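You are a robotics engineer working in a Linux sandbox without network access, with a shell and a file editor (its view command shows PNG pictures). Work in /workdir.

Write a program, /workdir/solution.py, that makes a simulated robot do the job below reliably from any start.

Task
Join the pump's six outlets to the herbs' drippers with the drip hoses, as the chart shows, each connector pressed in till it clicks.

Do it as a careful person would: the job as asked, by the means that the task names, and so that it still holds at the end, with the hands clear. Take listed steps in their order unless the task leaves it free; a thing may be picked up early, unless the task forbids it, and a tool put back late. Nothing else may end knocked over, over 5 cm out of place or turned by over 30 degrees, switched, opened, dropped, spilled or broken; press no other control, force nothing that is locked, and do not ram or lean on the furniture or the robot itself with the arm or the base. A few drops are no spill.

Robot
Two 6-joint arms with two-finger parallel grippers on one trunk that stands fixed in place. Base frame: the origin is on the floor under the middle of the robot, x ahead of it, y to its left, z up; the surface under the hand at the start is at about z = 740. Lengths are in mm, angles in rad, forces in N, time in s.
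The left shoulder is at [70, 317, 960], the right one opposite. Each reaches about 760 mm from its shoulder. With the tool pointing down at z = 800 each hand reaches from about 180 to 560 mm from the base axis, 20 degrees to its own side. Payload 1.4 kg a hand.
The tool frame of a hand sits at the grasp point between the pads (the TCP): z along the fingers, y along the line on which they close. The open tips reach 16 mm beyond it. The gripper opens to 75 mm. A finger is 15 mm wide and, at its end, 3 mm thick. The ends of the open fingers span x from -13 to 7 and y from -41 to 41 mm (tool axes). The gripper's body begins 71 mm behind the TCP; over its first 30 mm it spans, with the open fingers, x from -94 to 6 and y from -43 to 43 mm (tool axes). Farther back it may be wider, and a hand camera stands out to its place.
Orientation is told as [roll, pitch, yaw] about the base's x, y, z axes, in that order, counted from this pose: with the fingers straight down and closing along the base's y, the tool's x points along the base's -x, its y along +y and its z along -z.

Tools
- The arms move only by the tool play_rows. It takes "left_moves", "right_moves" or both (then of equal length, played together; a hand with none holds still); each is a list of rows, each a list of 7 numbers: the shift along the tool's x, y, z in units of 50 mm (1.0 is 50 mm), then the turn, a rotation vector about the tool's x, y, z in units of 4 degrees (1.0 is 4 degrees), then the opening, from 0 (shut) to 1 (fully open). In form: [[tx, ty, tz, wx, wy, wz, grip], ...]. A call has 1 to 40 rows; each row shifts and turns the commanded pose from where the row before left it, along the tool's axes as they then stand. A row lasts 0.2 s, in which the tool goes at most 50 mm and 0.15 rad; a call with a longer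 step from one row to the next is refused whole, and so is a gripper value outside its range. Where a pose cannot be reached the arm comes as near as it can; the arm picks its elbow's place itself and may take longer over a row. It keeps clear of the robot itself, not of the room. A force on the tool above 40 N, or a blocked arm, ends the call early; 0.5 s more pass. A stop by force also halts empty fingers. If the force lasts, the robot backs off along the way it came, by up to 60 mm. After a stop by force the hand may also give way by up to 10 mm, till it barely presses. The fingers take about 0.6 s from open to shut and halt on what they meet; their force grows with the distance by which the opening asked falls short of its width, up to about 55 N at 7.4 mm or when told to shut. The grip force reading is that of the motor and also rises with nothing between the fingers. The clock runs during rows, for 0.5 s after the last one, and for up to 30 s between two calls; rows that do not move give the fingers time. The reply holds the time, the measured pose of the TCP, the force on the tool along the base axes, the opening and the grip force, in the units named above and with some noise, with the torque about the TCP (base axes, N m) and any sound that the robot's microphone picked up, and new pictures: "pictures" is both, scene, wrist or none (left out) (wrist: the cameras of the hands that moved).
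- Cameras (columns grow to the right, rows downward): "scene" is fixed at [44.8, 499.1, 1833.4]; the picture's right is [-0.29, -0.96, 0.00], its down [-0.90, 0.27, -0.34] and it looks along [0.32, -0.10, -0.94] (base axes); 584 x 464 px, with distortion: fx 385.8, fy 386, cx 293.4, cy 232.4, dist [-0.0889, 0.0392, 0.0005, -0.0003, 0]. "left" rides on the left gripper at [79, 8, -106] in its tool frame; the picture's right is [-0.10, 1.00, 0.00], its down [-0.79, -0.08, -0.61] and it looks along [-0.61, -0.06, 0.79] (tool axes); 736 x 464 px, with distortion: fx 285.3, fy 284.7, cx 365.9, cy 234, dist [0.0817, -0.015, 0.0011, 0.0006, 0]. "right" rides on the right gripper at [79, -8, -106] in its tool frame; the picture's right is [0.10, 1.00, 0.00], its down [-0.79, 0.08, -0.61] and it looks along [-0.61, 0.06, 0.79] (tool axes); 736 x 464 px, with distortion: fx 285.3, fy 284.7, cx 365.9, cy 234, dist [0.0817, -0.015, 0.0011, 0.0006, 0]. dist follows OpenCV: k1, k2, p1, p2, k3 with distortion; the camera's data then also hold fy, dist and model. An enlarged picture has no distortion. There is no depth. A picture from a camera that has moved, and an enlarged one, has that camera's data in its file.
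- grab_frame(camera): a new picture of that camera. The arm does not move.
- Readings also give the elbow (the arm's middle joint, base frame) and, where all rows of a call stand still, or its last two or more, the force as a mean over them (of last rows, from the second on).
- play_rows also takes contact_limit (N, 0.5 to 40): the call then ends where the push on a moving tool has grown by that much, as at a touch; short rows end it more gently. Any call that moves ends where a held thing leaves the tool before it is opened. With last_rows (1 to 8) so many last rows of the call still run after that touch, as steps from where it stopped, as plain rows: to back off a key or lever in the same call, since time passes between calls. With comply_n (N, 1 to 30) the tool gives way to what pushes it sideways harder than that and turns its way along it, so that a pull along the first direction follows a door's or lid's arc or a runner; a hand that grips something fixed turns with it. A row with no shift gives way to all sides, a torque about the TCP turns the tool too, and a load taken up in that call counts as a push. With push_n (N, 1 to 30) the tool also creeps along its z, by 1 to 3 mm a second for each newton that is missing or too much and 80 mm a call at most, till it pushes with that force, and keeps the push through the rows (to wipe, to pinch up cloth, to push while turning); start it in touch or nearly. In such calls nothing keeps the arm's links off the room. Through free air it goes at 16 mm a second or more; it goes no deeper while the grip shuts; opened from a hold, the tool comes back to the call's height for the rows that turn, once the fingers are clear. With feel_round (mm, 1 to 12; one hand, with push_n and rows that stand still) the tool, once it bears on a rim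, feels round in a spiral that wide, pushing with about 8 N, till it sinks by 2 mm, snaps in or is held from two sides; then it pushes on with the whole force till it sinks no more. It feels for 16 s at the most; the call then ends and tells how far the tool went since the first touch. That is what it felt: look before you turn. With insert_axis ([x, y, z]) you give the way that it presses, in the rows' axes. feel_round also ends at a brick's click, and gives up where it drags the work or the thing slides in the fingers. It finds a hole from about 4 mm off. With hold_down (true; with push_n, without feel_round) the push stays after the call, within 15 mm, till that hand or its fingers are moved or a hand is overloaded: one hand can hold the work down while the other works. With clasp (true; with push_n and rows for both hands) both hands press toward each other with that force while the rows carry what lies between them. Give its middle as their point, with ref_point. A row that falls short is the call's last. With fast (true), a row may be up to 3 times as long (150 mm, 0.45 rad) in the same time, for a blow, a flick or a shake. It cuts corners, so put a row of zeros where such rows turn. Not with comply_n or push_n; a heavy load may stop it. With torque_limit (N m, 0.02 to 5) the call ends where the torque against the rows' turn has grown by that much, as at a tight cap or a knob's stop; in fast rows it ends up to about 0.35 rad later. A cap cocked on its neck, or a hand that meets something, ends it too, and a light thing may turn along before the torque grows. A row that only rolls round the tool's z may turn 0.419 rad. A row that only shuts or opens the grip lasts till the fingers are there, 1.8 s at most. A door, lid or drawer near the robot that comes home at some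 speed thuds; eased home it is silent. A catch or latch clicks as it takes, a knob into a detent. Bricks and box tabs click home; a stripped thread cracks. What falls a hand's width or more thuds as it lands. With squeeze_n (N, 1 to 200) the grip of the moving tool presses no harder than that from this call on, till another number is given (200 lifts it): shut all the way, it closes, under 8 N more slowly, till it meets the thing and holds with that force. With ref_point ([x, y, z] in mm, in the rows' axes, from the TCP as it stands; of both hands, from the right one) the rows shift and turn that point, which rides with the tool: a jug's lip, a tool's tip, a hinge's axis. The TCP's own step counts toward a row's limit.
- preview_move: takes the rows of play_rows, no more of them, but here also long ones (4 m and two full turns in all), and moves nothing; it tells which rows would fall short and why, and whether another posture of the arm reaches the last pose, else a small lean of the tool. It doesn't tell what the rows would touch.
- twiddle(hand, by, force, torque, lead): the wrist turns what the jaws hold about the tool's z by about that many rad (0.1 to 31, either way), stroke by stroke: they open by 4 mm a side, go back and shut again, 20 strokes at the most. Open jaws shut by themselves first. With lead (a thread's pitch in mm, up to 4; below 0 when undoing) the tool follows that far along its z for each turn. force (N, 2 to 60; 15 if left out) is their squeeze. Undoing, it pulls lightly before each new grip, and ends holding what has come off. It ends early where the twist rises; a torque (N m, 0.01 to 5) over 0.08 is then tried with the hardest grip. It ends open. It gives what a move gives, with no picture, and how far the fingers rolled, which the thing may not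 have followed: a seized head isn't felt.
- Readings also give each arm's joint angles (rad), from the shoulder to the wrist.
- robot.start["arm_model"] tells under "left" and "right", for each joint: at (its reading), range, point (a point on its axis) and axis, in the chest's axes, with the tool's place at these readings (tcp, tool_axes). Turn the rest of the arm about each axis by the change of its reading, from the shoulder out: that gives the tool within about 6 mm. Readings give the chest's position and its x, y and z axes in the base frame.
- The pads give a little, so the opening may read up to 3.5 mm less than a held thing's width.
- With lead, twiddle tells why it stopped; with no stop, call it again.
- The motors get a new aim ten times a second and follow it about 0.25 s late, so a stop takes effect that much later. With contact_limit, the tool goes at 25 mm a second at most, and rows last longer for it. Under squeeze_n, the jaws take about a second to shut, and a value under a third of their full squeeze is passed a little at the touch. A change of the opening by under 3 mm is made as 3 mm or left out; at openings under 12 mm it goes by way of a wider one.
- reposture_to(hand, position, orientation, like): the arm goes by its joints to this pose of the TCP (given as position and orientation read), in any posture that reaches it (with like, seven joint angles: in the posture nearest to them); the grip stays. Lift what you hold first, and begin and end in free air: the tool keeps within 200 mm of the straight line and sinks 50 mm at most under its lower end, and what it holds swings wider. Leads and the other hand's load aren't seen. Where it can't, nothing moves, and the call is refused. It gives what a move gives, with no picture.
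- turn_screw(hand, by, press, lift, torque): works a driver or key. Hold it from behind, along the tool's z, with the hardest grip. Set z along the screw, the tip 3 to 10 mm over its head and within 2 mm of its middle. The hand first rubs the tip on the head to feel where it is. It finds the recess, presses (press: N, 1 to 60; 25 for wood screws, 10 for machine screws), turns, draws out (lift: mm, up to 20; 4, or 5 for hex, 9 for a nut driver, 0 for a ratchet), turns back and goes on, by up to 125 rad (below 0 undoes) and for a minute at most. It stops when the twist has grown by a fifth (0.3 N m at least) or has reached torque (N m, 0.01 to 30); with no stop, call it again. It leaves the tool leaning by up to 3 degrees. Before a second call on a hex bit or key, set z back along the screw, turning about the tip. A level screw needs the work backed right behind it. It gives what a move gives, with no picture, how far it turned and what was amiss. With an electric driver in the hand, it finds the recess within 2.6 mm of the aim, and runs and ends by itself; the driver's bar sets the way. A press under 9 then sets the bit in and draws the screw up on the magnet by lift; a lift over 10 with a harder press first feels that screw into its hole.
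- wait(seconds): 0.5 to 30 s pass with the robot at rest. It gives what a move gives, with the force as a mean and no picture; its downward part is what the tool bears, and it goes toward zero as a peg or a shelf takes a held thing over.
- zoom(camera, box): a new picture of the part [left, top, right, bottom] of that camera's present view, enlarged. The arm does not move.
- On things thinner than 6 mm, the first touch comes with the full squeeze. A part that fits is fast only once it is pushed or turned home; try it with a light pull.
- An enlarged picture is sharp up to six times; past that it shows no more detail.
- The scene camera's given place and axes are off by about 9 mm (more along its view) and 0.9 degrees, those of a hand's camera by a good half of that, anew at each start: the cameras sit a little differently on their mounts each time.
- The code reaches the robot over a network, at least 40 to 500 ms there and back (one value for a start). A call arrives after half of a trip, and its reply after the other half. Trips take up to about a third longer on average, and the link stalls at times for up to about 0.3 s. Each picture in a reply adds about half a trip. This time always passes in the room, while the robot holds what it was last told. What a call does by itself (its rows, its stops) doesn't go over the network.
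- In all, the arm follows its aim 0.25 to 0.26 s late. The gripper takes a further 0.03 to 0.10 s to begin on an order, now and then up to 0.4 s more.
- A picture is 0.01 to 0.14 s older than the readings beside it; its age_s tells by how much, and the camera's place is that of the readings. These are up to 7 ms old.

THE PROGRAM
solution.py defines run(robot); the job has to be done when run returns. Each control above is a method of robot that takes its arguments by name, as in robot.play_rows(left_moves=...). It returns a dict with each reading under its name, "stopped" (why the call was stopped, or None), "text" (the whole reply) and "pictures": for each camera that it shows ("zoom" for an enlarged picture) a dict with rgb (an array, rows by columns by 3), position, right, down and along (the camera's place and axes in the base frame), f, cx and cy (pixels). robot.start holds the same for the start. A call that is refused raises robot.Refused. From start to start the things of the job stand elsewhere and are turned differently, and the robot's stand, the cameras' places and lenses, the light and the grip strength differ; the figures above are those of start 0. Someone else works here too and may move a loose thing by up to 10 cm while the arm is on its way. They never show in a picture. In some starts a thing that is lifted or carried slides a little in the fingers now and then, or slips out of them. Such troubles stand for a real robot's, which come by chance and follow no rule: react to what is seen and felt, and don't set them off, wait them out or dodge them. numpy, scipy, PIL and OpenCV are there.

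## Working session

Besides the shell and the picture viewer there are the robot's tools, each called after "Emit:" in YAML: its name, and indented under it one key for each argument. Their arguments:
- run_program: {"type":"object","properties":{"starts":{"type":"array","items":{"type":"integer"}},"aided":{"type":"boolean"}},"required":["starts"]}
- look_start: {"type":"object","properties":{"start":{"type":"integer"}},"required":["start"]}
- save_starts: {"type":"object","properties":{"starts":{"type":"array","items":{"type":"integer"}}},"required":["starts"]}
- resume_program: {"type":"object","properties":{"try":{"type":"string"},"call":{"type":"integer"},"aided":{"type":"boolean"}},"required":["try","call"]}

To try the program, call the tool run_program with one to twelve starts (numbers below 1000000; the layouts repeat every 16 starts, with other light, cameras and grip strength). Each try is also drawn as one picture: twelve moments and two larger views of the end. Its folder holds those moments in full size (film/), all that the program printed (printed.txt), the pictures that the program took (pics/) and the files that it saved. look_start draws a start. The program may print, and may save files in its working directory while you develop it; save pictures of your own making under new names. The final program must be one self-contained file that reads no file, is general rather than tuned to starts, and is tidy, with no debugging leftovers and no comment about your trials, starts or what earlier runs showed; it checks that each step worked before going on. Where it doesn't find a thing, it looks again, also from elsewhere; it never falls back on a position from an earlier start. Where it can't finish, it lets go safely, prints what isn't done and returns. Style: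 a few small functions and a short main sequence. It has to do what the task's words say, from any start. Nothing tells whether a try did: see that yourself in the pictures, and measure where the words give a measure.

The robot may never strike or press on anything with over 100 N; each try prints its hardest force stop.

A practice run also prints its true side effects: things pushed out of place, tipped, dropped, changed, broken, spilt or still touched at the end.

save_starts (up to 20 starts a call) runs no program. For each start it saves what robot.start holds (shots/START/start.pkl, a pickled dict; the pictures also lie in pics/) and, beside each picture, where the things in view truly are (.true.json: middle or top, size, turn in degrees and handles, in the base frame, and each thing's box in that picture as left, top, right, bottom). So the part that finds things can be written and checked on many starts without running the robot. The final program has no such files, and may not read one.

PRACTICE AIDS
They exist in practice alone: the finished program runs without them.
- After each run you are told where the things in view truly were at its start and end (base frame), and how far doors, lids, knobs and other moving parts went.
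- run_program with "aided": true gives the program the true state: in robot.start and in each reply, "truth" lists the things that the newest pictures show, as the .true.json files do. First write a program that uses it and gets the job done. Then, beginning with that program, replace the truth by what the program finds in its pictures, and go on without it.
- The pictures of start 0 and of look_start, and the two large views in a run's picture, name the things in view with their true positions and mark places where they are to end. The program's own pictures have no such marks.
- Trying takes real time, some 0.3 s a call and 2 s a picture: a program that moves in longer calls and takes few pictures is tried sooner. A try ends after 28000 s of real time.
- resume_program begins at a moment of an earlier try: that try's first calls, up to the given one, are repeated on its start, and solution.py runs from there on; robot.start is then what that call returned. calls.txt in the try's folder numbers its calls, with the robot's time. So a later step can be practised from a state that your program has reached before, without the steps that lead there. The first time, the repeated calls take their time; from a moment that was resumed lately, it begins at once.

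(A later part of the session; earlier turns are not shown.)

```bash
cd /workdir; cat dev/job.py
```

```text
# ---- The job

class Planter:
    """The tray with the pump and the pots, the chart behind it, and how far the job has got.

    The bench is the part of the table on its right that both hands reach.
    """

    def __init__(self):
        self.p = self.R = self.origin = self.flat = self.bench = self.colours = None
        self.pairs, self.mouths, self.plugged, self.clicked, self.caught = [], {}, {}, set(), []
        self.corner = np.array([180, -210, 0])

    def find(self, left):
        """Find the pump, read the chart and note all sockets; looks from other places as long as that fails."""
        left.g = 75
        for x, y in ((230, 330), (290, 260), (230, 400), (215, 270), (300, 370)):
            if self.locate(left, np.array([x, y, 1010]), -15) and self.locate(left, self.spot(30, (y - 330) / 3, 190), -10):
                if self.read(left) and self.survey_all(left):
                    self.bench = self.spot(30, -400, 0)
                    self.bench[0] = np.clip(self.bench[0], 330, 370)
                    return
                left.rise(240)
        raise Trouble('the pump or its chart is not to be seen')

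    def locate(self, left, p, tilt):
        left.line(p, ori(0, tilt))
        view = left.look()
        p, R = find_pump(view)
        fits = [fit_planter(view, p + shift * R[:, 1], R) for shift in (0, -40, 40)]
        self.p, self.R, agreed = max(fits, key=lambda fit: len(fit[2]))
        LOG('pump', self.p, np.degrees(rlog(self.R)), [fit[2] for fit in fits])  #D
        self.origin, self.flat = above(self.p, 0), rv(np.radians(heading(self.R[:, 0])) * UP)
        self.colours = dripper_colours(view, self.p, self.R)
        return len(agreed) >= 8

    def read(self, left):
        left.line(self.spot(40, 0, 240), ori(0, -32))
        self.pairs = read_chart(left.look(), self.p, self.R, self.colours)
        return bool(self.pairs)

    def survey(self, left, socket, wish):
        """Note where the socket's mouth seems to be for a hand that is about to plug it, at a yaw near the one wished."""
        mouth = self.p + self.R @ SOCKETS[socket]
        yaw = max(wish + np.arange(-50, 51, 5),
                  key=lambda yaw: min(left.room(mouth + 100 * UP, ori(yaw, -SLANT)), 20) - abs(yaw - wish) / 100)
        R = ori(yaw, -SLANT)
        over = [(above(left.p, 240), left.R), (above(mouth, 240), R)] if socket < 7 else []
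        left.route(*over, (mouth + 38 * UP, R))
        self.p, self.R, agreed = fit_planter(left.look(), self.p, self.R)
        LOG('survey', socket, yaw, self.p + self.R @ SOCKETS[socket] - mouth, np.degrees(rlog(self.R)), agreed)  #D
        self.mouths[socket] = self.p + self.R @ SOCKETS[socket], self.R, yaw
        return len(agreed) >= 2

    def survey_all(self, left):
        wishes = [(a, np.clip(heading(self.flat @ (SOCKETS[b] - SOCKETS[a])), -50, 50)) for a, b in self.pairs]
        return all(self.survey(left, *wish) for wish in wishes + [(dripper, -20) for _, dripper in self.pairs])

    def spot(self, back, left, height):
        return self.origin + self.flat @ [back, left, height]

    def local(self, P):
        return (P - self.origin) @ self.flat

    def beside(self, P):
        return abs(self.local(P)[1]) > 205

    def near_bench(self, hand):
        """Spots on which this hand can lay a connector for the right hand to take by its pin."""
        xs = (30, 0, -30) if hand.name == 'left' else (75, 100)
        return [self.bench + [x, y, 0] for y in range(-50, 60, 20) for x in xs]

    def room(self, p, R):
        """How far a hand in this pose stays from the pots and the chart."""
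        back, left, height = self.local(p + BULK @ R.T).T
        pots = np.maximum(np.abs(left) - 205, height - np.interp(back, [-110, -20, 60, 150, 230], [0, 90, 110, 110, 0]))
        back, left = back - min(self.corner[0], 180), left - self.corner[1]
        chart = np.maximum(np.abs(left - 205) - 205, height - np.interp(back, [-30, 160, 270], [0, 255, 0]))
        return min(pots.min(), chart.min())


def scan(hand, spot, yaw, tilt):
    """Enlarged picture of the table round the spot."""
    hand.g, R = 0, ori(yaw, tilt)
    places = [spot + height * (UP - 0.36 * toward(yaw)) for height in (280, 240, 200)]
    hand.line(max(places, key=lambda p: min(hand.margin(p, R), 0.03)), R)
    return hand.zoom(spot, 170)


def ease(hand, planter, p, R):
    """Above 0 where the hand can come down into this pose; 0.3 where it does so with room to spare."""
    return min(hand.margin(p, R), hand.margin(p + 70 * UP, R), hand.room(p, R) / 100 - 0.05, planter.room(p, R) / 100 - 0.05, 0.3)


def hoist(hand, planter, goal):
    """Lift a hanging hose off the table, or clear of the planter, on the way to the goal."""
    if planter.local(hand.p)[1] < -230:
        hand.rise(330)
    else:
        hand.rise(240)
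        azimuths = np.linspace(heading(hand.p - hand.base), heading(goal - hand.base), 5)
        hand.route(*((hand.base + 350 * toward(azimuth) + 380 * UP, ori(azimuth, -85)) for azimuth in azimuths))


def lay_down(hand, planter, spots):
    """Lay the hose that hangs from the hand on the first of these spots that is within reach."""
    axis = hand.held[1]
    yaw = -75 if axis[0] < 0 else 60 if hand.name == 'left' else 15 + chance(30)
    p, R = max(((spot + 14 * UP, ori(yaw, tilt)) for spot, tilt in product(spots, (-45, -30, -10, 10, 30))),
               key=lambda o: min(ease(hand, planter, *o), 0.15) - abs(o[1][2] @ axis) / 50)
    p = p - UP * min(R[2] @ part for part in (CORNER, hand.held[0] + 11 * axis, hand.held[0] - 32 * axis))
    hoist(hand, planter, p)
    hand.route((above(p + 80 * toward(heading(R @ axis)), 330), R), (p + 100 * UP, R), (p + 40 * UP, R), step=25)
    touch_down(hand, p + 18 * UP, R, 18)
    hand.grip(40)
    hand.route((p + 100 * UP, R), (above(p, 300), R))


def withdraw(hand):
    """Let go and draw the fingers back, or another way where there is no room behind."""
    hand.grip(max(hand.g, 26))
    ways = [hand.p + 40 * UP + way for way in (-50 * hand.R[:, 2], [20, 0, 0], [0, 40 * np.sign(hand.base[1]), -20])]
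    for p in sorted(ways, key=lambda p: -min(hand.room(p, hand.R), 100 * hand.margin(p, hand.R), 8)):
        with suppress(Trouble):
            hand.line(p, step=20)
            break


def park(hand):
    """Move a hand up and out of the other's way."""
    azimuth = 45 if hand.name == 'left' else -10
    hand.route((above(hand.p, max(hand.p[2] - TABLE, 280)), hand.R),
               (above(hand.base + 270 * toward(azimuth), 320), ori(azimuth, -35)))


def lift_any(hand, planter, view, connectors):
    """Pick up the connector that is easiest to take by its body or by its collar."""
    def merit(option):
        opening, face, axis, tilt, sense, back = option
        spots = (face - back * axis + side * (opening / 2 + 1) * np.cross(axis, UP) for side in (1, -1))
        clutter = sum(litter(view, P, opening / 4, (face, axis)) for P in spots) / 2
        effort = back / 250 + abs(tilt + 10) / 1000 + np.linalg.norm(face - hand.base) / 2000
        liking = sense * (0.05 if hand.name == 'left' else -0.05) + chance(0.03)
        return ease(hand, planter, *waist_pose(*option[1:])) - clutter - effort + liking
    grasps = product(connectors, (-45, -30, -10, 10, 25), ((28, 1, 12), (28, -1, 12), (16, -1, 38)))
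    pick_waist(hand, *max(((opening, *c, tilt, sense, back) for c, tilt, (opening, sense, back) in grasps), key=merit))


def by_distance(connectors, P):
    return sorted(connectors, key=lambda c: np.linalg.norm(c[0] - P))


def curls_left(face, axis, connectors):
    """Whether the nearest other connector lies to the left of this one's hose."""
    return any(np.cross(other - face, axis)[2] > 0 for other, _ in by_distance(connectors, face)[1:2])


def find_caught(right, planter):
    """Note where the chart's corner stands; gives the ends of a hose that is caught in the chart and would drag it along."""
    view = scan(right, planter.bench + [20, 0, 0], 10, -15)
    corner, connectors = chart_corner(view, planter.spot(*planter.corner), planter.flat, 100), find_lying(view, planter.beside)
    if corner is not None and connectors:
        nearest = by_distance(connectors, corner)[0][0]
        planter.corner = planter.local(above(view.on_table(corner - view.pos, nearest[2] - TABLE - 7), 0))
        for face, axis in connectors:
            if runs_under(view, face, axis, corner, planter.flat):
                return by_distance(connectors, face)[:2]
    return []


def search(right, left, planter, vary):
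    """Look for loose connectors on both sides of the planter; gives the hand that sees some, its picture and them."""
    sides = {right: [(planter.bench + [x, 0, 0], 10, tilt) for x, tilt in ((20, -15), (160, -15), (-30, -4))],
             left: [(planter.spot(110, 430, 0), 50, -15), (planter.spot(30, 380, 0), 50, -4)]}
    for hand, other in ((right, left), (left, right)):
        park(other)
        for spot, yaw, tilt in sides[hand]:
            view = scan(hand, spot, yaw + vary * (chance(40) - 20), tilt)
            connectors = [c for c in find_lying(view, planter.beside)
                          if all(np.linalg.norm(c[0] - end) > 28 for end, _ in planter.caught)]
            for c in connectors: LOG('lying', c, litter(view, c[0] + 16 * c[1], 13, c)); DRAW(view, *c)  #D
            if connectors:
                return hand, view, connectors
    raise Trouble('no loose hose is to be seen')


def take_first_end(right, planter, view, candidates, connectors):
    """Try the connectors whose pins are clear and within reach, the easiest first."""
    def merit(option):
        face, axis, tilt = option
        return ease(right, planter, *pin_pose(*option)) - 10 * litter_at_pin(view, face, axis) - (tilt + 32) / 100
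    options = [max(((*c, tilt) for tilt in (-32, -24)), key=merit) for c in candidates]
    for option in sorted(options, key=lambda option: chance(0.05) - merit(option)):
        LOG('option', option, merit(option))  #D
        if merit(option) > 0.07 and not right.held:
            right.curl = curls_left(*option[:2], connectors)
            pick_pin(right, *option)


def fetch(right, left, planter, vary):
    """Get one end of a loose hose into the right hand, or move a hose so that this can be done next."""
    hand, view, connectors = search(right, left, planter, vary)
    in_the_way = [c for c in connectors if hand is right and c[0][0] < planter.bench[0] + 70]
    spots = planter.near_bench(hand)
    if len(in_the_way) > 2:
        spots = [planter.bench + [x, y, 0] for x in (150, 190) for y in range(-120, 81, 20)]
    elif hand is right and not vary:
        take_first_end(right, planter, view, in_the_way or connectors, connectors)
    if not right.held:
        if hand is right:
            spots.sort(key=lambda P: litter(view, P, 45) + chance(0.005))
        lift_any(hand, planter, view, in_the_way or connectors)
        lay_down(hand, planter, spots)


def meeting(right, left, end):
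    """Pose in which the right hand holds out a connector whose hose leads to the given place."""
    face, axis = right.held

    def pose(yaw, slope, distance):
        R = ori(yaw, slope - np.degrees(np.arctan2(axis[0], axis[2])))
        return above(end, 190) - distance * toward(yaw) - R @ face, R

    def merit(option):
        _, slope, distance = option
        p, R = pose(*option)
        q, S = rear_pose(p + R @ face, R @ axis, R[:, 1])
        reach = min(right.margin(p, R), left.margin(q, S), left.margin(q - 70 * S @ [-0.3, 0, 1], S) + 0.05)
        return min(reach, right.room(p, R) / 100, 0.18) - abs(distance - 170) / 1000 - abs(slope - 40) / 500
    return pose(*max(product(range(50, 111, 5), (30, 40, 50), range(110, 211, 20)), key=merit))


def pass_first_end(right, left, planter):
    """The right hand lifts the hose and gives its end to the left hand."""
    p, R = meeting(right, left, planter.bench + [70, 150, 0])
    right.rise(140)
    hoist(right, planter, p)
    right.route((p + [0, -130, 120], ori(50, -50)), (p + [0, -80, 50], ori(55, -65)), (p, R))
    hand_over(right, left)


def landing(right, left, planter, view, vary):
    """Poses in which the left hand lets the hose's free end down on a clear part of the table and drags it flat."""
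    def drags(spot, yaw):
        way = (45, 120), (120, 105), (145, 115), (170, 125)
        return [(above(spot + drag * toward(yaw), height), ori(yaw, 35)) for drag, height in way]

    def merit(option):
        spot, yaw = option
        end, nearest = spot + [25, 25, 7], spot + [-20 - 35 * vary, 25, 7]
        room = min(min(left.margin(*pose), planter.room(*pose) / 100 - 0.08) for pose in drags(spot, yaw))
        grasp = ease(right, planter, *pin_pose(nearest, -toward(yaw), -32)) / 2
        return (3 * min(room, grasp, planter.local(nearest)[0] / 100 + 0.75, 0.1)
                - 4 * litter(view, end, 65) - abs(yaw - 45) / 800 - (spot - planter.bench)[1] / 2000 + chance(0.02))
    spots = [planter.bench + [x, y, 0] for x in range(-75, 50, 15) for y in range(-90, 100, 20)]
    spot, yaw = max(product(spots, (35, 45, 55, 65)), key=merit)
    LOG('landing', (spot, yaw), right.curl)  #D
    if right.curl:
        descent = [(above(spot, 325), ori(0, -30)), (above(spot, 300), ori(0, -30)), (above(spot, 195), ori(yaw, 35))]
    else:
        descent = [(above(spot + [0, 50, 0], height), ori(turn, -SLANT)) for height, turn in ((330, 0), (325, -50), (160, -50))]
    return descent + drags(spot, yaw)


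def free_end(before, view, where):
    """The connector that has come to lie on the table between two pictures; None unless it is beyond doubt."""
    others = find_lying(before, where)
    new = [c for c in find_lying(view, where) if has_changed(before, view, *c)]
    for c in new: LOG('seen', c, litter(view, c[0] + 16 * c[1], 13, c), [(int(np.linalg.norm(o[0] - c[0])), int(has_changed(before, view, *o))) for o in others]); DRAW(view, *c)  #D
    if len(new) == 1 and all(np.linalg.norm(c[0] - new[0][0]) > (110 if has_changed(before, view, *c) else 36) for c in others):
        return new[0]
    return None


def drag_on(right, left, planter, face):
    """Pose to which the left hand pulls the hose, so that its free end follows to where the right hand can take it."""
    def pose(pull, way, yaw, tilt):
        return above(face + (TAUT + pull) * toward(way), 125), ori(yaw, tilt)

    def merit(option):
        pull, way, yaw, tilt = option
        p, R = pose(*option)
        grasp = pin_pose(above(face + pull * toward(way), 7), -toward(way), -32)
        room = min(left.margin(p, R), planter.room(p, R) / 100 - 0.08, -planter.local(p)[1] / 100 - 2.45)
        return min(room, ease(right, planter, *grasp) / 2, 0.1) + 5 * min(room, 0) - (pull + abs(yaw - way)) / 5000 + tilt / 2000
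    return pose(*max(product((25, 50, 75, 100), range(0, 90, 5), (25, 45, 65), (35, 20)), key=merit))


def take_second_end(right, left, planter, vary):
    """The left hand lets the other end down on the table, and the right hand picks it up."""
    right.g, middle = 0, planter.bench + [0, -45, 0]
    right.line(above(middle - 175 * toward(68), 230), ori(68, -35))
    hoist(left, planter, middle)
    left.line(above(planter.bench + [0, 60, 0], 330))
    before = right.zoom(middle, 130)
    poses = landing(right, left, planter, before, vary)
    right.curl = not right.curl
    left.route(*poses[:-3], step=15)
    drags = poses[-3:]
    for distance, least_ease in ((65, 0.05), (65, 0.05), (35, 0.05), (35, -0.03)):
        left.line(*drags.pop(0), step=15)
        view = right.zoom(middle, 130)
        end = free_end(before, view, lambda P: (P - left.p)[:2] @ left.R[:2, 0] > 15)
        if (end and (end[0] - left.p)[:2] @ end[1][:2] > distance and litter_at_pin(view, *end) < 0.03
                and ease(right, planter, *pin_pose(*end, -32)) > least_ease):
            pick_pin(right, *end, -32)
            break
        drags = drags or [drag_on(right, left, planter, end[0]) if end else (left.p + [25, 0, 0], left.R)]
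    if not right.held:
        raise Trouble('the second end does not lie free')
    left.line(above(end[0] + [10, 100, 0], 240), ori(-60, -SLANT))
    together({left: (left.p + [0, 70, 0], left.R), right: (above(right.p, 190), right.R)})


def plug_in(left, planter, socket):
    """Press the held connector into the socket and let go of it; without a click, look whether it stands there."""
    push = find_hole(left, *planter.mouths[socket])
    face, axis = left.to_base(*left.held)[0] - 3 * UP, -push.up
    with suppress(Trouble):
        seat(left, push, planter.mouths[socket][0])
    with suppress(Trouble):
        left.grip(22)
    if 'snap' in left.heard:
        planter.clicked.add(socket)
    else:
        LOG('NOCLICK', socket)  #D
        track(left, face, axis, 5)
    planter.plugged[socket] = face, axis, left.R[:, 1]
    left.line(left.p + 50 * UP, step=15)
    left.rise(270)


def plug_first_end(right, left, planter, socket, failures):
    """The right hand keeps the rest of the hose out of the way, differently after each failure."""
    mouth, _, yaw = planter.mouths[socket]
    p, R = meeting(right, left, mouth)
    together({left: (above(mouth, 220), ori(yaw, -SLANT)), right: (p + ([0, 0, 0], [0, 0, 70], [-30, 25, 10])[failures % 3], R)})
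    plug_in(left, planter, socket)


def plug_second_end(right, left, planter, socket):
    mouth, _, yaw = planter.mouths[socket]
    park(right)
    left.route((left.p + 50 * UP, ori(heading(-left.R[:, 0]), -10)), (above(mouth, 240), ori(yaw, -SLANT)))
    plug_in(left, planter, socket)


def unplug(left, planter, socket):
    """Take a hose back into the hand after its other end has slipped away."""
    face, axis, side = planter.plugged[socket]
    p, R = rear_pose(face, axis, side)
    left.line(above(p - 100 * R[:, 2], 270), R)
    take_rear(left, face, axis, side)
    pull_out(left, -axis)
    del planter.plugged[socket]
    planter.clicked.discard(socket)


def watch_chart(left, planter, corner, reach):
    """The left camera's picture of the chart's corner, and where the corner stands."""
    view = left.zoom(corner, 30 + reach)
    corner = chart_corner(view, corner, planter.flat, reach)
    if corner is None:
        raise Trouble("the chart's corner is not to be seen")
    return view, corner


def approach_chart(left, planter):
    """Bring the left hand over the chart's corner, looking again on the way; gives the corner's place."""
    left.g, corner, R = 0, planter.spot(*planter.corner), ori(heading(planter.flat[:, 0]), -15)
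    left.line(corner + planter.flat @ [-60, 0, 270], R)
    for place, reach in (([-60, 0, 190], 70), ([-10, 0, 130], 25)):
        left.line(corner + planter.flat @ place, R)
        _, corner = watch_chart(left, planter, corner, reach)
    return corner


def steady_chart(left, planter, view, corner):
    """Set the left fingers against the chart's right edge, just behind and above its corner."""
    def pose(*place):
        return corner + planter.flat @ place - R @ CORNER, R
    R = ori(heading(planter.flat[:, 0]) + 15, -46)
    left.route(pose(10, -25, 130), pose(45, -25, 100), step=15)
    floor = touch_down(left, *pose(45, -25, 25), 45) + R[2] @ CORNER
    corner = view.on_table(corner - view.pos, floor - TABLE)
    left.route(pose(40, -25, 20), pose(30, -20, 20), pose(30, 0, 20), step=5)


def work_loose(right, left, planter, pivot):
    """Rock the held hose sideways out of the chart's foot under a moderate pull, while the left hand steadies the chart."""
    def pose(swing):
        return above(pivot + length * toward(heading(planter.flat[:, 0]) - 90 + swing), 35), ori(80, -45)
    length = 180
    right.line(*pose(0), step=20)
    rest = approach_chart(left, planter)
    for length in range(190, 370, 10):
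        right.line(*pose(0))
        view, corner = watch_chart(left, planter, rest, 30)
        if np.linalg.norm(corner - rest) > 3:
            break
    else:
        return
    steady_chart(left, planter, view, corner)
    SCN(left.robot)  #D
    for _ in range(45):
        lag = (right.pm - right.p) @ planter.flat[:, 1]
        LOG('loose', length, lag, right.force); left.zoom(corner, 70)  #D
        if length > 345 and lag < 4:
            return
        length += np.clip(1.5 * (22 - lag), -10, 25)
        right.route(*map(pose, (0, -10, -20, -10, 0, 8, 0) if lag > 12 else (0,)), step=20)


def free_caught(right, left, planter):
    """Take the caught hose by the end that comes from behind the chart, work it loose and look whether it is free."""
    face, axis = min(planter.caught, key=lambda c: planter.local(c[0])[1])
    park(left)
    with suppress(Trouble):
        pick_waist(right, 28, face, axis, -32, -1, 12)
        work_loose(right, left, planter, planter.spot(*planter.corner) + right.pm - face)
    with suppress(Trouble):
        right.line(above(right.pm + 50 * planter.flat[:, 1], 28))
    for hand in (right, left):
        withdraw(hand)
        park(hand)
    planter.caught = find_caught(right, planter)
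    SCN(left.robot); LOG('CAUGHT', planter.caught, planter.corner)  #D
    if planter.caught:
        raise Trouble('a hose does not come out of the chart')


def recover(right, left, planter, tethered, afresh):
    """Move the empty hands clear; to go back a step, let go of one end of the hose too."""
    if right.held and left.held and (afresh or right.part == 'waist'):
        left.rise(right.p[2] - TABLE + 130)
        right.grip(26)
        afresh = False
    elif left.held and not right.held and left.p[2] > right.p[2]:
        with suppress(Trouble):
            left.rise(260)
    for hand in (right, left):
        if not hand.held or afresh and tethered:
            withdraw(hand)
            park(hand)
    for hand in (right, left):
        if hand.held and (afresh or hand.part == 'waist'):
            lay_down(hand, planter, planter.near_bench(hand))


def advance(right, left, planter, outlet, dripper, failures):
    """Take the next step toward joining the outlet and the dripper."""
    if dripper not in planter.plugged:
        if left.held and right.held:
            plug_first_end(right, left, planter, dripper, failures)
        elif left.held:
            take_second_end(right, left, planter, vary=failures % 2)
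        elif right.held:
            pass_first_end(right, left, planter)
        elif planter.caught and len(planter.plugged) == len(SOCKETS) - 2:
            free_caught(right, left, planter)
        else:
            fetch(right, left, planter, vary=failures % 2)
    elif left.held:
        plug_second_end(right, left, planter, outlet)
    elif right.held:
        hand_over(right, left)
    else:
        unplug(left, planter, dripper)


def join(right, left, planter, outlet, dripper):
    """Join the outlet and the dripper with a hose, trying again where a step fails."""
    failures = 0
    for _ in range(32):
        try:
            if failures:
                tethered = dripper in planter.plugged
                recover(right, left, planter, tethered, afresh=failures % (6 if tethered else 3) == 0)
            if outlet in planter.plugged:
                SCN(left.robot); LOG('JOINED', outlet, dripper)  #D
                return
            advance(right, left, planter, outlet, dripper, failures)
            failures = 0
        except (Trouble, ValueError, left.robot.Refused):
            LOG('TROUBLE', WHAT(), WHERE()); SCN(left.robot)  #D
            failures += 1
            if failures > 9:
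                raise
    raise Trouble('a hose takes too many steps')


def look_round(right, left, planter):
    """Calibrate the hand cameras, read the chart and find all sockets."""
    calibrate(right, [(np.array([300 + 25 * (k % 3), -80 - 25 * k, 930]), ori(10, 0)) for k in range(7)])
    calibrate(left, [(np.array([300 - 25 * (k % 3), 560 + 18 * k, 930]), ori(35, 0)) for k in range(7)])
    planter.find(left)
    park(left)
    planter.caught = find_caught(right, planter)
    STATE(left, right, planter); LOG('CAUGHT', planter.caught)  #D


def finish(right, left, planter):
    """Let go of what the hands still hold and move them clear."""
    for _ in range(3):
        with suppress(Trouble):
            if left.held or right.held:
                recover(right, left, planter, tethered=len(planter.plugged) % 2, afresh=True)
            park(right)
            park(left)
            break


def report(planter):
    """Print what is not done."""
    if not planter.pairs:
        print('No outlet is joined to its dripper.')
    if planter.caught:
        print('One hose is caught in the chart and was left there.')
    for outlet, dripper in sorted(planter.pairs):
        if outlet not in planter.plugged:
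            print(f'Outlet {outlet + 1} is not joined to its dripper.')
        elif not {outlet, dripper} <= planter.clicked:
            print(f'Outlet {outlet + 1} is joined, but one of its two clicks was not heard.')


def run(robot):
    right, left, planter = Arm(robot, 'right'), Arm(robot, 'left'), Planter()
    right.other, left.other = left, right
    for _ in range(2):
        try:
            if not planter.plugged:
                look_round(right, left, planter)
            for pot in ORDER:
                join(right, left, planter, *planter.pairs[pot])
            break
        except (Trouble, ValueError, robot.Refused) as trouble:
            print(f'A step has failed: {trouble}.')
        finally:
            finish(right, left, planter)
    report(planter)
```

```bash
cd /workdir; cat dev/arm.py dev/sk.py
```

```text
"""Join the pump's six outlets to the herbs' drippers as the chart shows.

A connector can only be pressed home when it is held from behind, and it cannot be picked off the table that way. So the
right hand picks each connector up by its pin and holds it out, and the left hand takes it from behind and plugs it in.

A pose is (position, rotation matrix); a connector is (middle of its body's front face, direction of its pin).
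Lengths are in mm; yaw and tilt are in degrees.
"""
from contextlib import suppress
from functools import cached_property
from itertools import product

import cv2
import numpy as np
from scipy.ndimage import gaussian_filter1d
from scipy.optimize import least_squares, linear_sum_assignment
from scipy.spatial.transform import Rotation as Rot

TABLE = 740.0
UP = np.array([0.0, 0.0, 1.0])
DOWN = np.diag([-1.0, 1.0, -1.0])
# In the tool frame: the fingertips' corner on the camera's side; the camera and the corners of the gripper's body.
CORNER = np.array([7.0, 0, 16])
BULK = np.array([(88, 0, -118), (-94, 43, -71), (-94, -43, -71), (6, 43, -71), (6, -43, -71), (-44, 45, -166), (-44, -45, -166)])
# How far each joint gives under load, in rad per N mm.
GIVE = 1e-6 * np.array([3.6, 3.6, 4.2, 50, 50, 50])
# Rings (place along the axis, radius) of a connector's body, pin and collar.
SHAPE = [np.array(part) for part in ([(-24, 6.3), (-23.3, 7), (-0.7, 7), (0, 6.3)],
                                     [(0, 2.5), (8.8, 2.5), (11, 1.7)],
                                     [(-32, 2.8), (-24, 4.0)])]
# The openings that the gripper reads with each kind of hold on a connector.
GIRTH = {'pin': (2.4, 5.5), 'rear': (10, 15), 'waist': (1, 17)}
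# The angle between the fingers and a connector that they hold from behind.
SLANT = 18
# How far a hose's free end trails behind a hand that drags it over the table.
TAUT = 183
# Mouths of the six outlets and the six drippers, each from left to right, in the planter's frame (back, left, up).
SOCKETS = np.array([(0, 100 - 40 * k, 0) for k in range(6)] + [(73.5, 165 - 66 * k, 21.5) for k in range(6)])
# The order in which the pots, counted from the left, get their hoses: a joined hose tends to fall across the next pot.
ORDER = 0, 2, 1, 4, 3, 5


class Trouble(Exception):
    """A step did not work."""


# ---- Geometry

def rv(vector):
    return Rot.from_rotvec(vector).as_matrix()


def rlog(R):
    return Rot.from_matrix(R).as_rotvec()


def unit(vector):
    return np.asarray(vector, float) / np.linalg.norm(vector)


def above(P, height):
    return np.r_[P[:2], TABLE + height]


def heading(vector):
    return np.degrees(np.arctan2(vector[1], vector[0]))


def toward(yaw):
    return rv(np.radians(yaw) * UP)[:, 0]


def ori(yaw, tilt):
    """A hand's orientation: at yaw 0 its camera is on the robot's side; a positive tilt raises the camera."""
    return Rot.from_euler('ZY', [yaw, tilt], degrees=True).as_matrix() @ DOWN


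def chance(size):
    """A little noise for a choice, so that a second try goes differently."""
    return np.random.uniform(0, size)


# ---- Moving the arms

class Kinematics:
    """An arm's joint angles and poses, from the robot's own model of it."""

    def __init__(self, model, chest):
        points, axes, q = np.array(model['point']) + chest, np.array(model['axis']), np.array(model['at'])
        wrist = points[6] + axes[6] * (axes[6] @ (points[5] - points[6]))
        self.sign, self.base = np.sign(axes[0, 2]), np.r_[points[0, :2], points[1, 2]]
        self.shoulder = np.linalg.norm(points[1] - self.base)
        self.links = [np.linalg.norm(link) for link in (points[3] - points[1], points[4] - points[3], wrist - points[4])]
        self.crank = q[1] + q[3] - np.arccos((points[4, 2] - points[3, 2]) / self.links[1])
        self.wrist = np.array(model['tool_axes']) @ (wrist - np.array(model['tcp']) - chest)
        self.low, self.high = np.delete(np.array(model['range']), 2, 0).T

    def fk(self, q):
        slopes, azimuth = np.array([q[1], q[1] + q[2] - self.crank, q[1] + q[2] + q[3]]), rv(UP * self.sign * q[0])
        R = azimuth @ Rot.from_euler('YXZ', [slopes[2], self.sign * (q[4] - np.pi / 2), self.sign * q[5]]).as_matrix()
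        wrist = self.base + azimuth @ [self.shoulder + np.sin(slopes) @ self.links, 0, np.cos(slopes) @ self.links]
        return wrist - R @ self.wrist, R

    def ik(self, p, R):
        upper, fore, last = self.links
        wrist = p + R @ self.wrist - self.base
        azimuth = np.arctan2(wrist[1], wrist[0])
        pitch, yaw, roll = Rot.from_matrix(rv(-UP * azimuth) @ R).as_euler('YXZ')
        pitch %= 2 * np.pi
        r, z = np.hypot(*wrist[:2]) - self.shoulder - last * np.sin(pitch), wrist[2] - last * np.cos(pitch)
        bend = np.arccos(np.clip((r * r + z * z - upper ** 2 - fore ** 2) / (2 * upper * fore), -1, 1))
        lift, elbow = np.arctan2(r, z) - np.arctan2(fore * np.sin(bend), upper + fore * np.cos(bend)), bend + self.crank
        return np.array([self.sign * azimuth, lift, elbow, pitch - lift - elbow, np.pi / 2 + self.sign * yaw, self.sign * roll])

    def margin(self, p, R):
        """How far, in rad, the joints stay from their limits in this pose."""
        q = self.ik(np.asarray(p, float), R)
        return min((q - self.low).min(), (self.high - q).min(), q[2] - self.crank - 0.3)


class Arm(Kinematics):
    """An arm with its commanded pose (p, R) and opening (g), its measured pose (pm, Rm) and the connector that it holds."""

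    def __init__(self, robot, name):
        super().__init__(robot.start['arm_model'][name], np.array(robot.start['chest position']))
        self.robot, self.name, self.other = robot, name, None
        self.read(robot.start)
        self.p, self.R, self.g = self.pm, self.Rm, self.width
        self.lens = View(robot.start['pictures'].get(name) or robot.grab_frame(camera=name)['pictures'][name])
        self.lens.pos, self.lens.R = self.Rm.T @ (self.lens.pos - self.pm), self.Rm.T @ self.lens.R
        self.offset, self.tint = np.zeros(3), 1.0
        self.held, self.part, self.curl, self.heard = None, None, False, ''

    def read(self, reply):
        self.pm = np.array(reply[self.name + '_position'])
        self.Rm = Rot.from_euler('xyz', reply[self.name + '_orientation']).as_matrix() @ DOWN
        self.width, self.force = reply[self.name + '_grip_width'], np.array(reply[self.name + '_force'])

    def row(self, p, R):
        """The row that takes the commanded pose here."""
        row = np.r_[self.R.T @ (p - self.p) / 50, np.degrees(rlog(self.R.T @ R)) / 4, np.clip(self.g / 75, 0, 1)]
        self.p, self.R = p, R
        return row.tolist()

    def take_up_drift(self):
        """Keep the record of the commanded pose near the readings, as small errors add up over many rows."""
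        self.p = self.p + np.clip(0.2 * (self.pm - self.p), -1, 1)
        self.R = rv(np.clip(0.2 * rlog(self.Rm @ self.R.T), -0.003, 0.003)) @ self.R

    def within_reach(self, p, R):
        """This pose, with the hand turned as far as it takes to reach it."""
        for _ in range(40):
            q = self.ik(p, R)
            if self.margin(p, R) > 0.02:
                break
            q[3:] = np.clip(q, self.low + 0.04, self.high - 0.04)[3:]
            q[3] -= 0.03 * (q[2] < self.crank + 0.32)
            R = self.fk(q)[1]
        return p, R

    def route(self, *stops, step=35):
        """Go through the poses in straight lines, or by the joints where a line is out of reach."""
        poses = [(self.p, self.R)]
        for stop in stops:
            stop = self.within_reach(*stop)
            leg = straight(poses[-1], stop, row_count(poses[-1], stop, step))
            if min(self.margin(*pose) for pose in leg) < 0.02 < self.margin(*stop):
                a, b = self.ik(*poses[-1]), self.ik(*stop)
                leg = [self.fk(q) for q in np.linspace(a, b, int(np.abs(b - a).sum() / 0.07) + 2)]
            poses += leg
        play({self: poses[1:]})

    def line(self, p, R=None, step=35):
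        self.route((p, self.R if R is None else R), step=step)

    def room(self, p, R):
        """How far the hand and its camera stay from the robot's own platform and shoulder."""
        x, y, z = (p + BULK @ R.T).T
        return min(np.max([x - 180, z - 890, np.abs(y) - 450], 0).min(), np.hypot(x[0] - self.base[0], y[0] - self.base[1]) - 85)

    def settle(self, p, R=None, step=35, within=0.8):
        """Go to the pose and make up for what the soft joints leave of the way."""
        self.line(p, R, step)
        for gain in (0, 0.5, 0.5):
            if np.linalg.norm(self.pm - p) < within:
                break
            play({self: [(self.p + gain * (p - self.pm) + 0.15 * k * UP, self.R) for k in (1, 2, 3, 2, 1, 0)]})

    def rise(self, height):
        self.line(np.r_[self.p[:2], max(self.p[2], TABLE + height)])

    def clasp(self, face, axis, part):
        """Shut the fingers on this part of a connector."""
        held = self.to_tool(face, axis)
        LOG('clasp', part, held)  #D
        with suppress(Trouble):
            self.grip(0)
        if not GIRTH[part][0] < self.width < GIRTH[part][1]:
            raise Trouble(f'the {self.name} hand missed the {part} of a connector')
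        self.held, self.part = held, part

    def grip(self, g):
        self.g = g
        if g:
            self.held = None
        play({self: [(self.p, self.R)] * 2})

    def look(self):
        return View(self.robot.grab_frame(camera=self.name)['pictures'][self.name], self.Rm @ self.offset, self.tint)

    def zoom(self, P, radius):
        """Enlarged picture of what lies within this radius of P."""
        X = self.Rm.T @ (P - self.pm) - self.offset
        size = np.array(self.lens.rgb.shape[1::-1])
        half = size * np.clip(radius * self.lens.f[1] / ((X - self.lens.pos) @ self.lens.R[:, 2]) / size[1], 1 / 12, 0.45)
        mid = np.clip(self.lens.project(X), half, size - half)
        reply = self.robot.zoom(camera=self.name, box=[int(x) for x in np.r_[mid - half, mid + half]])
        if self.name + '_position' in reply:
            self.read(reply)
        return View(reply['pictures']['zoom'], self.Rm @ self.offset, self.tint)

    def to_tool(self, face, axis):
        return self.Rm.T @ (face - self.pm), self.Rm.T @ axis

    def to_base(self, face, axis):
        return self.pm + self.Rm @ face, self.Rm @ axis


def row_count(a, b, step):
    return int(max(np.linalg.norm(b[0] - a[0]) / step, np.linalg.norm(rlog(a[1].T @ b[1])) / 0.12) - 1e-6) + 1


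def straight(a, b, n):
    turn = rlog(a[1].T @ b[1])
    return [(a[0] + (b[0] - a[0]) * k / n, a[1] @ rv(turn * k / n)) for k in range(1, n + 1)]


def together(goals):
    """Move both hands to their poses at the same time."""
    goals = {hand: hand.within_reach(*goal) for hand, goal in goals.items()}
    n = max(row_count((hand.p, hand.R), goal, 30) for hand, goal in goals.items())
    play({hand: straight((hand.p, hand.R), goal, n) for hand, goal in goals.items()})


def play(plans):
    """Take each hand through its poses; raises Trouble if that is cut short or something is lost on the way."""
    first = next(iter(plans))
    for k in range(0, len(plans[first]), 40):
        moves = {hand.name + '_moves': [hand.row(*pose) for pose in poses[k:k + 40]] for hand, poses in plans.items()}
        try:
            reply = first.robot.play_rows(**moves)
        except first.robot.Refused as refusal:
            reply = {**first.robot.wait(seconds=0.5), 'stopped': str(refusal)}
        trouble = reply['stopped']
        for hand in (first, first.other):
            hand.read(reply)
            hand.heard += str(reply.get('heard') or '')
            if reply['stopped'] or hand in plans and 'hand out of reach' in reply['text']:
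                if np.linalg.norm(hand.pm - hand.p) > 15:
                    trouble = trouble or f'the {hand.name} hand fell short'
                hand.p, hand.R = hand.pm, hand.Rm
            elif hand in plans and np.linalg.norm(hand.p - plans[hand][k][0]) > 60:
                hand.take_up_drift()
            if hand.held and hand.width < GIRTH[hand.part][0]:
                hand.held, trouble = None, f'a connector slipped from the {hand.name} hand'
        if trouble:
            raise Trouble(trouble)


# ---- Taking hold of connectors

def calibrate(hand, poses):
    """Find the camera's true place on the hand from the fingertips, and its colour cast from the table."""
    hand.g, hand.offset, wood = 60, np.zeros(3), 0
    for k, pose in enumerate(poses):
        hand.line(*pose)
        view = hand.zoom(hand.pm + hand.Rm @ CORNER, 33)
        red, green, blue = cv2.split(blur(view.rgb, 0.8))
        wood = np.maximum(wood, red - 0.6 * blue)
        (a, b), thickness = find_fingertips(view, hand.pm, hand.Rm, wood)
        scale = (hand.width + 3.3) / (b[1] - a[1])
        LOG('fingertips', a, b, scale, scale * thickness)  #D
        if k and abs(a[0] - b[0]) < 1.5 and abs(scale - 1) < 0.25 and np.abs(scale * thickness - 3.6).max() < 1:
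            hand.offset = CORNER - scale * ((a + b) / 2 - hand.lens.pos) - hand.lens.pos
            hand.tint = np.clip((np.median((red - green)[(red > 90) & (red < 252) & (green > 0.68 * red)]) + 25) / 55, 0.75, 1.2)
            return
    raise Trouble('the fingertips are not to be seen')


def track(hand, face, axis, reach, rad=0.1):
    """Look closely at the connector that is expected here and return its pose."""
    for reach in (reach, reach + 18):
        view = hand.zoom(face - 11 * axis, 20 + reach)
        for guess in align(view, face, axis, reach):
            f, a, score = fit_connector(view, guess, axis, near(face, axis, reach / 2, rad))
            LOG('fit', f, a, 'moved', f - face, round(score, 2)); DRAW(view, f, a, getattr(view, 'dbg', None))  #D
            if score > 0.4:
                return f, a
    raise Trouble('a connector is not where it was')


def pin_pose(face, axis, tilt, gap=7):
    """Pose in which the fingers stand on the table beside the pin, gap mm before the body."""
    R, t = ori(heading(-axis), tilt), np.radians(tilt)
    ahead = 12.5 * np.cos(t) + (13 + 12.5 * np.sin(t)) * np.tan(np.radians(39) + t) + gap
    return face + ahead * toward(heading(axis)) - 6.3 * UP - R @ CORNER, R


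def waist_pose(face, axis, tilt, sense, back):
    """Pose in which the fingers stand beside a lying connector, so far behind its face."""
    R = ori(heading(sense * axis), tilt)
    return face - back * axis - 5 * UP - R @ [1.5, 0, 14], R


def rear_pose(face, axis, side):
    """Pose in which the fingers hold the body from behind."""
    y = unit(side - axis * (axis @ side))
    z = rv(-np.radians(SLANT) * y) @ axis
    R = np.c_[np.cross(y, z), y, z]
    return face - 8.5 * axis - R @ [1.5, 0, 16], R


def reach_down(hand, face, axis, grasp):
    """Bring the open fingers down round a lying connector, looking again on the way."""
    for height, reach in ((70, 35), (18, 10)):
        p, R = grasp(face, axis)
        hand.line(p + height * UP, R)
        face, axis = track(hand, face, axis, reach, 0.2)
    return face, axis


def touch_down(hand, p, R, beyond):
    """Lower the fingertips till they meet the table, at most so far beyond this pose; gives the hand's height."""
    hand.settle(p + 8 * UP, R, step=6, within=2.5)
    rest = np.clip(hand.force[2], -2, 1)
    with suppress(Trouble):
        while hand.force[2] < rest + 4.5 and hand.p[2] > p[2] - beyond:
            hand.line(hand.p - 2.6 * UP, step=1.4)
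    return hand.pm[2]


def pick_pin(hand, face, axis, tilt):
    """Pick up a lying connector by its pin; the hand comes up empty if the connector does not lie flat."""
    def skim(gap, height=2):
        p, R = pin_pose(face, axis, tilt, gap)
        return np.r_[p[:2], floor + height], R
    hand.g = 26
    face, axis = reach_down(hand, face, axis, lambda f, a: pin_pose(f, a, tilt))
    if axis[2] < -0.3:
        hand.rise(110)
        return
    hand.g = 20
    floor = touch_down(hand, *pin_pose(face, axis, tilt), 9)
    hand.line(*skim(7), step=2)
    face, axis = track(hand, face, axis, 5)
    for gap in (7, 11):
        hand.settle(*skim(gap), step=2, within=2)
        hand.grip(9)
        if hand.width < 10.5:
            break
        hand.grip(16)
    hand.route(skim(gap - 8), skim(gap - 8, -1), step=1.5)
    hand.clasp(face, axis, 'pin')
    hand.line(hand.p + 40 * UP, step=15)


def pick_waist(hand, opening, face, axis, *grasp):
    """Pick up a lying connector from above."""
    hand.g = 28
    face, axis = reach_down(hand, face, axis, lambda f, a: waist_pose(f, a, *grasp))
    hand.g = opening
    touch_down(hand, *waist_pose(face, axis, *grasp), 0)
    hand.clasp(face, axis, 'waist')
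    hand.line(hand.p + 40 * UP, step=15)


def take_rear(hand, face, axis, side):
    """Take the body of a connector from behind, looking again on the way."""
    hand.g = 36
    for back, reach in ((70, 50), (30, 12), (0, 5), (0, 5)):
        p, R = rear_pose(face, axis, side)
        hand.settle(p - back * R @ [-0.3, 0, 1], R, step=35 if back > 40 else 10, within=1.5 + back)
        face, axis = track(hand, face, axis, reach)
    hand.clasp(face, axis, 'rear')


def hand_over(right, left):
    """The left hand takes the connector that the right one holds out by its pin."""
    face, axis = right.to_base(*right.held)
    take_rear(left, face, axis, right.Rm[:, 1])
    right.grip(22)
    away = right.p + 25 * axis - 15 * right.R[:, 2]
    right.route((away, right.R), (away - 50 * right.R[:, 2], right.R), step=20)


# ---- Plugging a connector in

def upright(hand, up, yaw):
    """Orientation in which the held connector points straight down."""
    axis = hand.held[1]
    R = ori(yaw, -np.degrees(np.arctan2(axis[0], axis[2])))
    return rv(np.cross(R @ axis, -up)) @ R


def pin_tip(hand):
    return hand.held[0] + 11 * hand.held[1]


def pin_place(hand):
    return hand.pm + hand.Rm @ pin_tip(hand)


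def look_at_pin(hand, mouth):
    """Enlarged picture of the held connector and the socket below it."""
    face, axis = hand.to_base(*hand.held)
    return hand.zoom((face - 10 * axis + mouth) / 2, 13 + 0.4 * np.linalg.norm(face - 10 * axis - mouth))


def pin_shows(hand, view):
    """Whether the end of the held connector's pin is in sight, as orange as its body."""
    face, axis = hand.to_base(*hand.held)
    across = unit(np.cross(view.pos - face, axis))
    pin, body = (plane(face + radius * np.cross(axis, across), axis, across, along, (-0.7, 0, 0.7))
                 for radius, along in ((2.2, (7, 7.5, 8)), (7, (-8, -6, -4))))
    a, b = (view.sample(part).mean((0, 1)) + 3 for part in (pin, body))
    return view.sample(pin, view.orange).mean() > 0.65 and np.linalg.norm(a / a.sum() - b / b.sum()) < 0.145


def refit(hand, view, slides=(0,)):
    """Note how the connector sits in the fingers; gives what it hides in the picture."""
    face, axis = hand.to_base(*hand.held)
    fits = [fit_connector(view, face + slide * axis, axis, near(face, axis, 2, 0.02), gripped=True) for slide in slides]
    face, axis, score = max(fits, key=lambda fit: fit[2])
    LOG('held', hand.to_tool(face, axis), score); DRAW(view, face, axis)  #D
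    if score > 0.25:
        hand.held = hand.to_tool(face, axis)
    return cv2.dilate(silhouette(view, *hand.to_base(*hand.held)), np.ones((7, 7)))


def hover(hand, mouth, R, yaw):
    """Bring the pin over the socket; gives the mouth's place and how the socket looks."""
    up = R[:, 2]
    for height, sweep, enough in ((22, 0, 1), (7, 0, 0.72), (7, 15, 0.62), (7, 24, 0.5)):
        turn = upright(hand, up, yaw)
        p = mouth - turn @ pin_tip(hand)
        if sweep:
            hand.route(*((p + 3 * up + min(sweep, a / 15) * R @ toward(yaw + 90 + a), turn) for a in range(0, 631, 30)), step=8)
        hand.line(p + height * up, turn, step=height)
        view = look_at_pin(hand, mouth)
        hidden = refit(hand, view, (0, -4, 4, 8))
        found, score = find_socket(view, mouth, R, 6, hidden)
        LOG('socket', mouth, found - mouth, score); RING(view, found, up)  #D
        if score > min(enough, 0.68):
            mouth = found
        if score > enough:
            return mouth, top_patch(view, mouth, R, 50, 0.2, hidden)
    raise Trouble('a socket is not to be seen')


def centre(hand, mouth, up):
    """Let the pin down to just over the mouth, steering it by the readings."""
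    for _ in range(9):
        off = pin_place(hand) - mouth
        miss, low = off - up * (up @ off), up @ off < 2
        if low and np.linalg.norm(miss) < 0.6:
            break
        hand.line(hand.p - (0.35 if low else 0.7) * miss + up * np.clip(1.3 - up @ off, -0.3 if low else -2, 0.6))
    LOG('poke from', pin_place(hand) - mouth, hand.force)  #D


class Push:
    """A push on the held connector that keeps its pin on a straight line although the joints give."""

    def __init__(self, hand, up):
        self.hand, self.up, self.q = hand, up, hand.ik(hand.p, hand.R)
        self.stroke, self.load, self.touch = 0, 0, pin_place(hand)
        self.give = GIVE * [(self.height(self.q + dq) - self.height(self.q)) / 1e-4 for dq in 1e-4 * np.eye(6)]

    def height(self, q):
        p, R = self.hand.fk(q)
        return self.up @ (p + R @ pin_tip(self.hand))

    def sag(self, load):
        """How far the joints give under this load."""
        return self.height(self.q) - self.height(self.q - load * self.give)

    def go(self, stroke, load):
        """Aim so far below the starting point, bracing the joints for the load that is expected."""
        p, R = self.hand.fk(self.q - load * self.give)
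        self.hand.line(p + self.up * (self.sag(load) - stroke), R, step=3)
        if self.load < 1.5:
            self.touch = pin_place(self.hand)
        self.stroke, self.load = stroke, max(0, self.hand.force @ self.up - 1)

    def clicks(self, limit):
        """Push on up to this load; tells whether the click was heard."""
        for _ in range(16):
            if self.load < (13 if 'snap' in self.hand.heard else limit):
                self.go(self.stroke + (2.5 if self.load < 20 else 1.5), self.load + np.clip(self.load - 3, -self.load, 2))
        LOG('poke to', limit, round(self.stroke, 1), self.hand.force, self.hand.heard)  #D
        return 'snap' in self.hand.heard

    def wiggle(self):
        """Twist the connector to and fro and press it round in a small circle, which frees a pin that jams."""
        hand, lever = self.hand, self.hand.pm - pin_place(self.hand)
        def pose(phase):
            twist = rv(0.14 * np.sin(np.radians(2 * phase)) * self.up)
            return hand.p + twist @ lever - lever + 2 * toward(phase), twist @ hand.R
        hand.route(*map(pose, range(30, 361, 30)), (hand.p, hand.R))
        self.load = max(0, hand.force @ self.up - 1)
        LOG('wiggled', hand.force, hand.heard)  #D

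    def relax(self):
        for _ in range(5):
            if self.load > 3:
                self.go(self.stroke - max(2, 0.7 * self.sag(self.load)), 0)
        LOG('poke rest', round(self.stroke, 1), self.hand.force)  #D


def seat(hand, push, mouth):
    """Press a pin home till it clicks; between presses, a new grip lets the connector right itself."""
    up = push.up
    for limit in (16, 18, 20, 23, 26, 20, 29):
        if not push.clicks(limit):
            push.wiggle()
            push.clicks(limit)
        push.relax()
        if 'snap' in hand.heard:
            break
        face = hand.to_base(*hand.held)[0]
        face += up * max(up @ (mouth - face), -0.5)
        LOG('regrip above mouth', up @ (hand.to_base(*hand.held)[0] - mouth))  #D
        hand.grip(21)
        hand.settle(*rear_pose(face, -up, hand.R[:, 1]), step=2, within=1.5)
        hand.clasp(face, -up, 'rear')
        push = Push(hand, up)


def find_hole(hand, mouth, R, yaw):
    """Set the held connector's pin into the socket; gives the push that is under way."""
    up, hand.heard = R[:, 2], ''
    mouth, looks = hover(hand, mouth, R, yaw)
    for _ in range(8):
        centre(hand, mouth, up)
        push = Push(hand, up)
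        if push.clicks(8):
            return push
        view, depth = look_at_pin(hand, mouth), up @ (mouth - pin_place(hand))
        if depth > 3 and not pin_shows(hand, view):
            return push
        hidden = refit(hand, view)
        place, score = summit(correlate(*top_patch(view, pin_place(hand), R, 85, 0.2, hidden), *looks))
        LOG('poke missed', push.touch - mouth, pin_place(hand) - mouth, 0.2 * place, score); RING(view, pin_place(hand) + 0.2 * R @ place, up)  #D
        if depth > 5.5 and score < 0.8:
            return push
        if score > (0.75 if np.linalg.norm(0.2 * place) > 3 else 0.5):
            aside = 0.85 * ((push.touch - mouth) @ R + 0.2 * place)
            mouth = mouth + R @ [*aside[:2], up @ (pin_place(hand) - mouth) + min(push.load, 10) / 4]
        push.go(-5.5, 0)
    raise Trouble('a pin did not find its hole')


def pull_out(hand, up):
    """Draw the held connector out of its socket; where the planter comes along instead, set it down and let go."""
    pull, hand.heard = Push(hand, up), ''
    for stroke in range(4, 25, 4):
        pull.go(-stroke, min(0, hand.force @ up))
        LOG('pull', stroke, hand.force, hand.pm, hand.heard)  #D
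    if 'pop' not in hand.heard and hand.force @ up < -5:
        pull.go(0, 0)
        hand.grip(22)
        raise Trouble('a connector does not come out of its socket')
```

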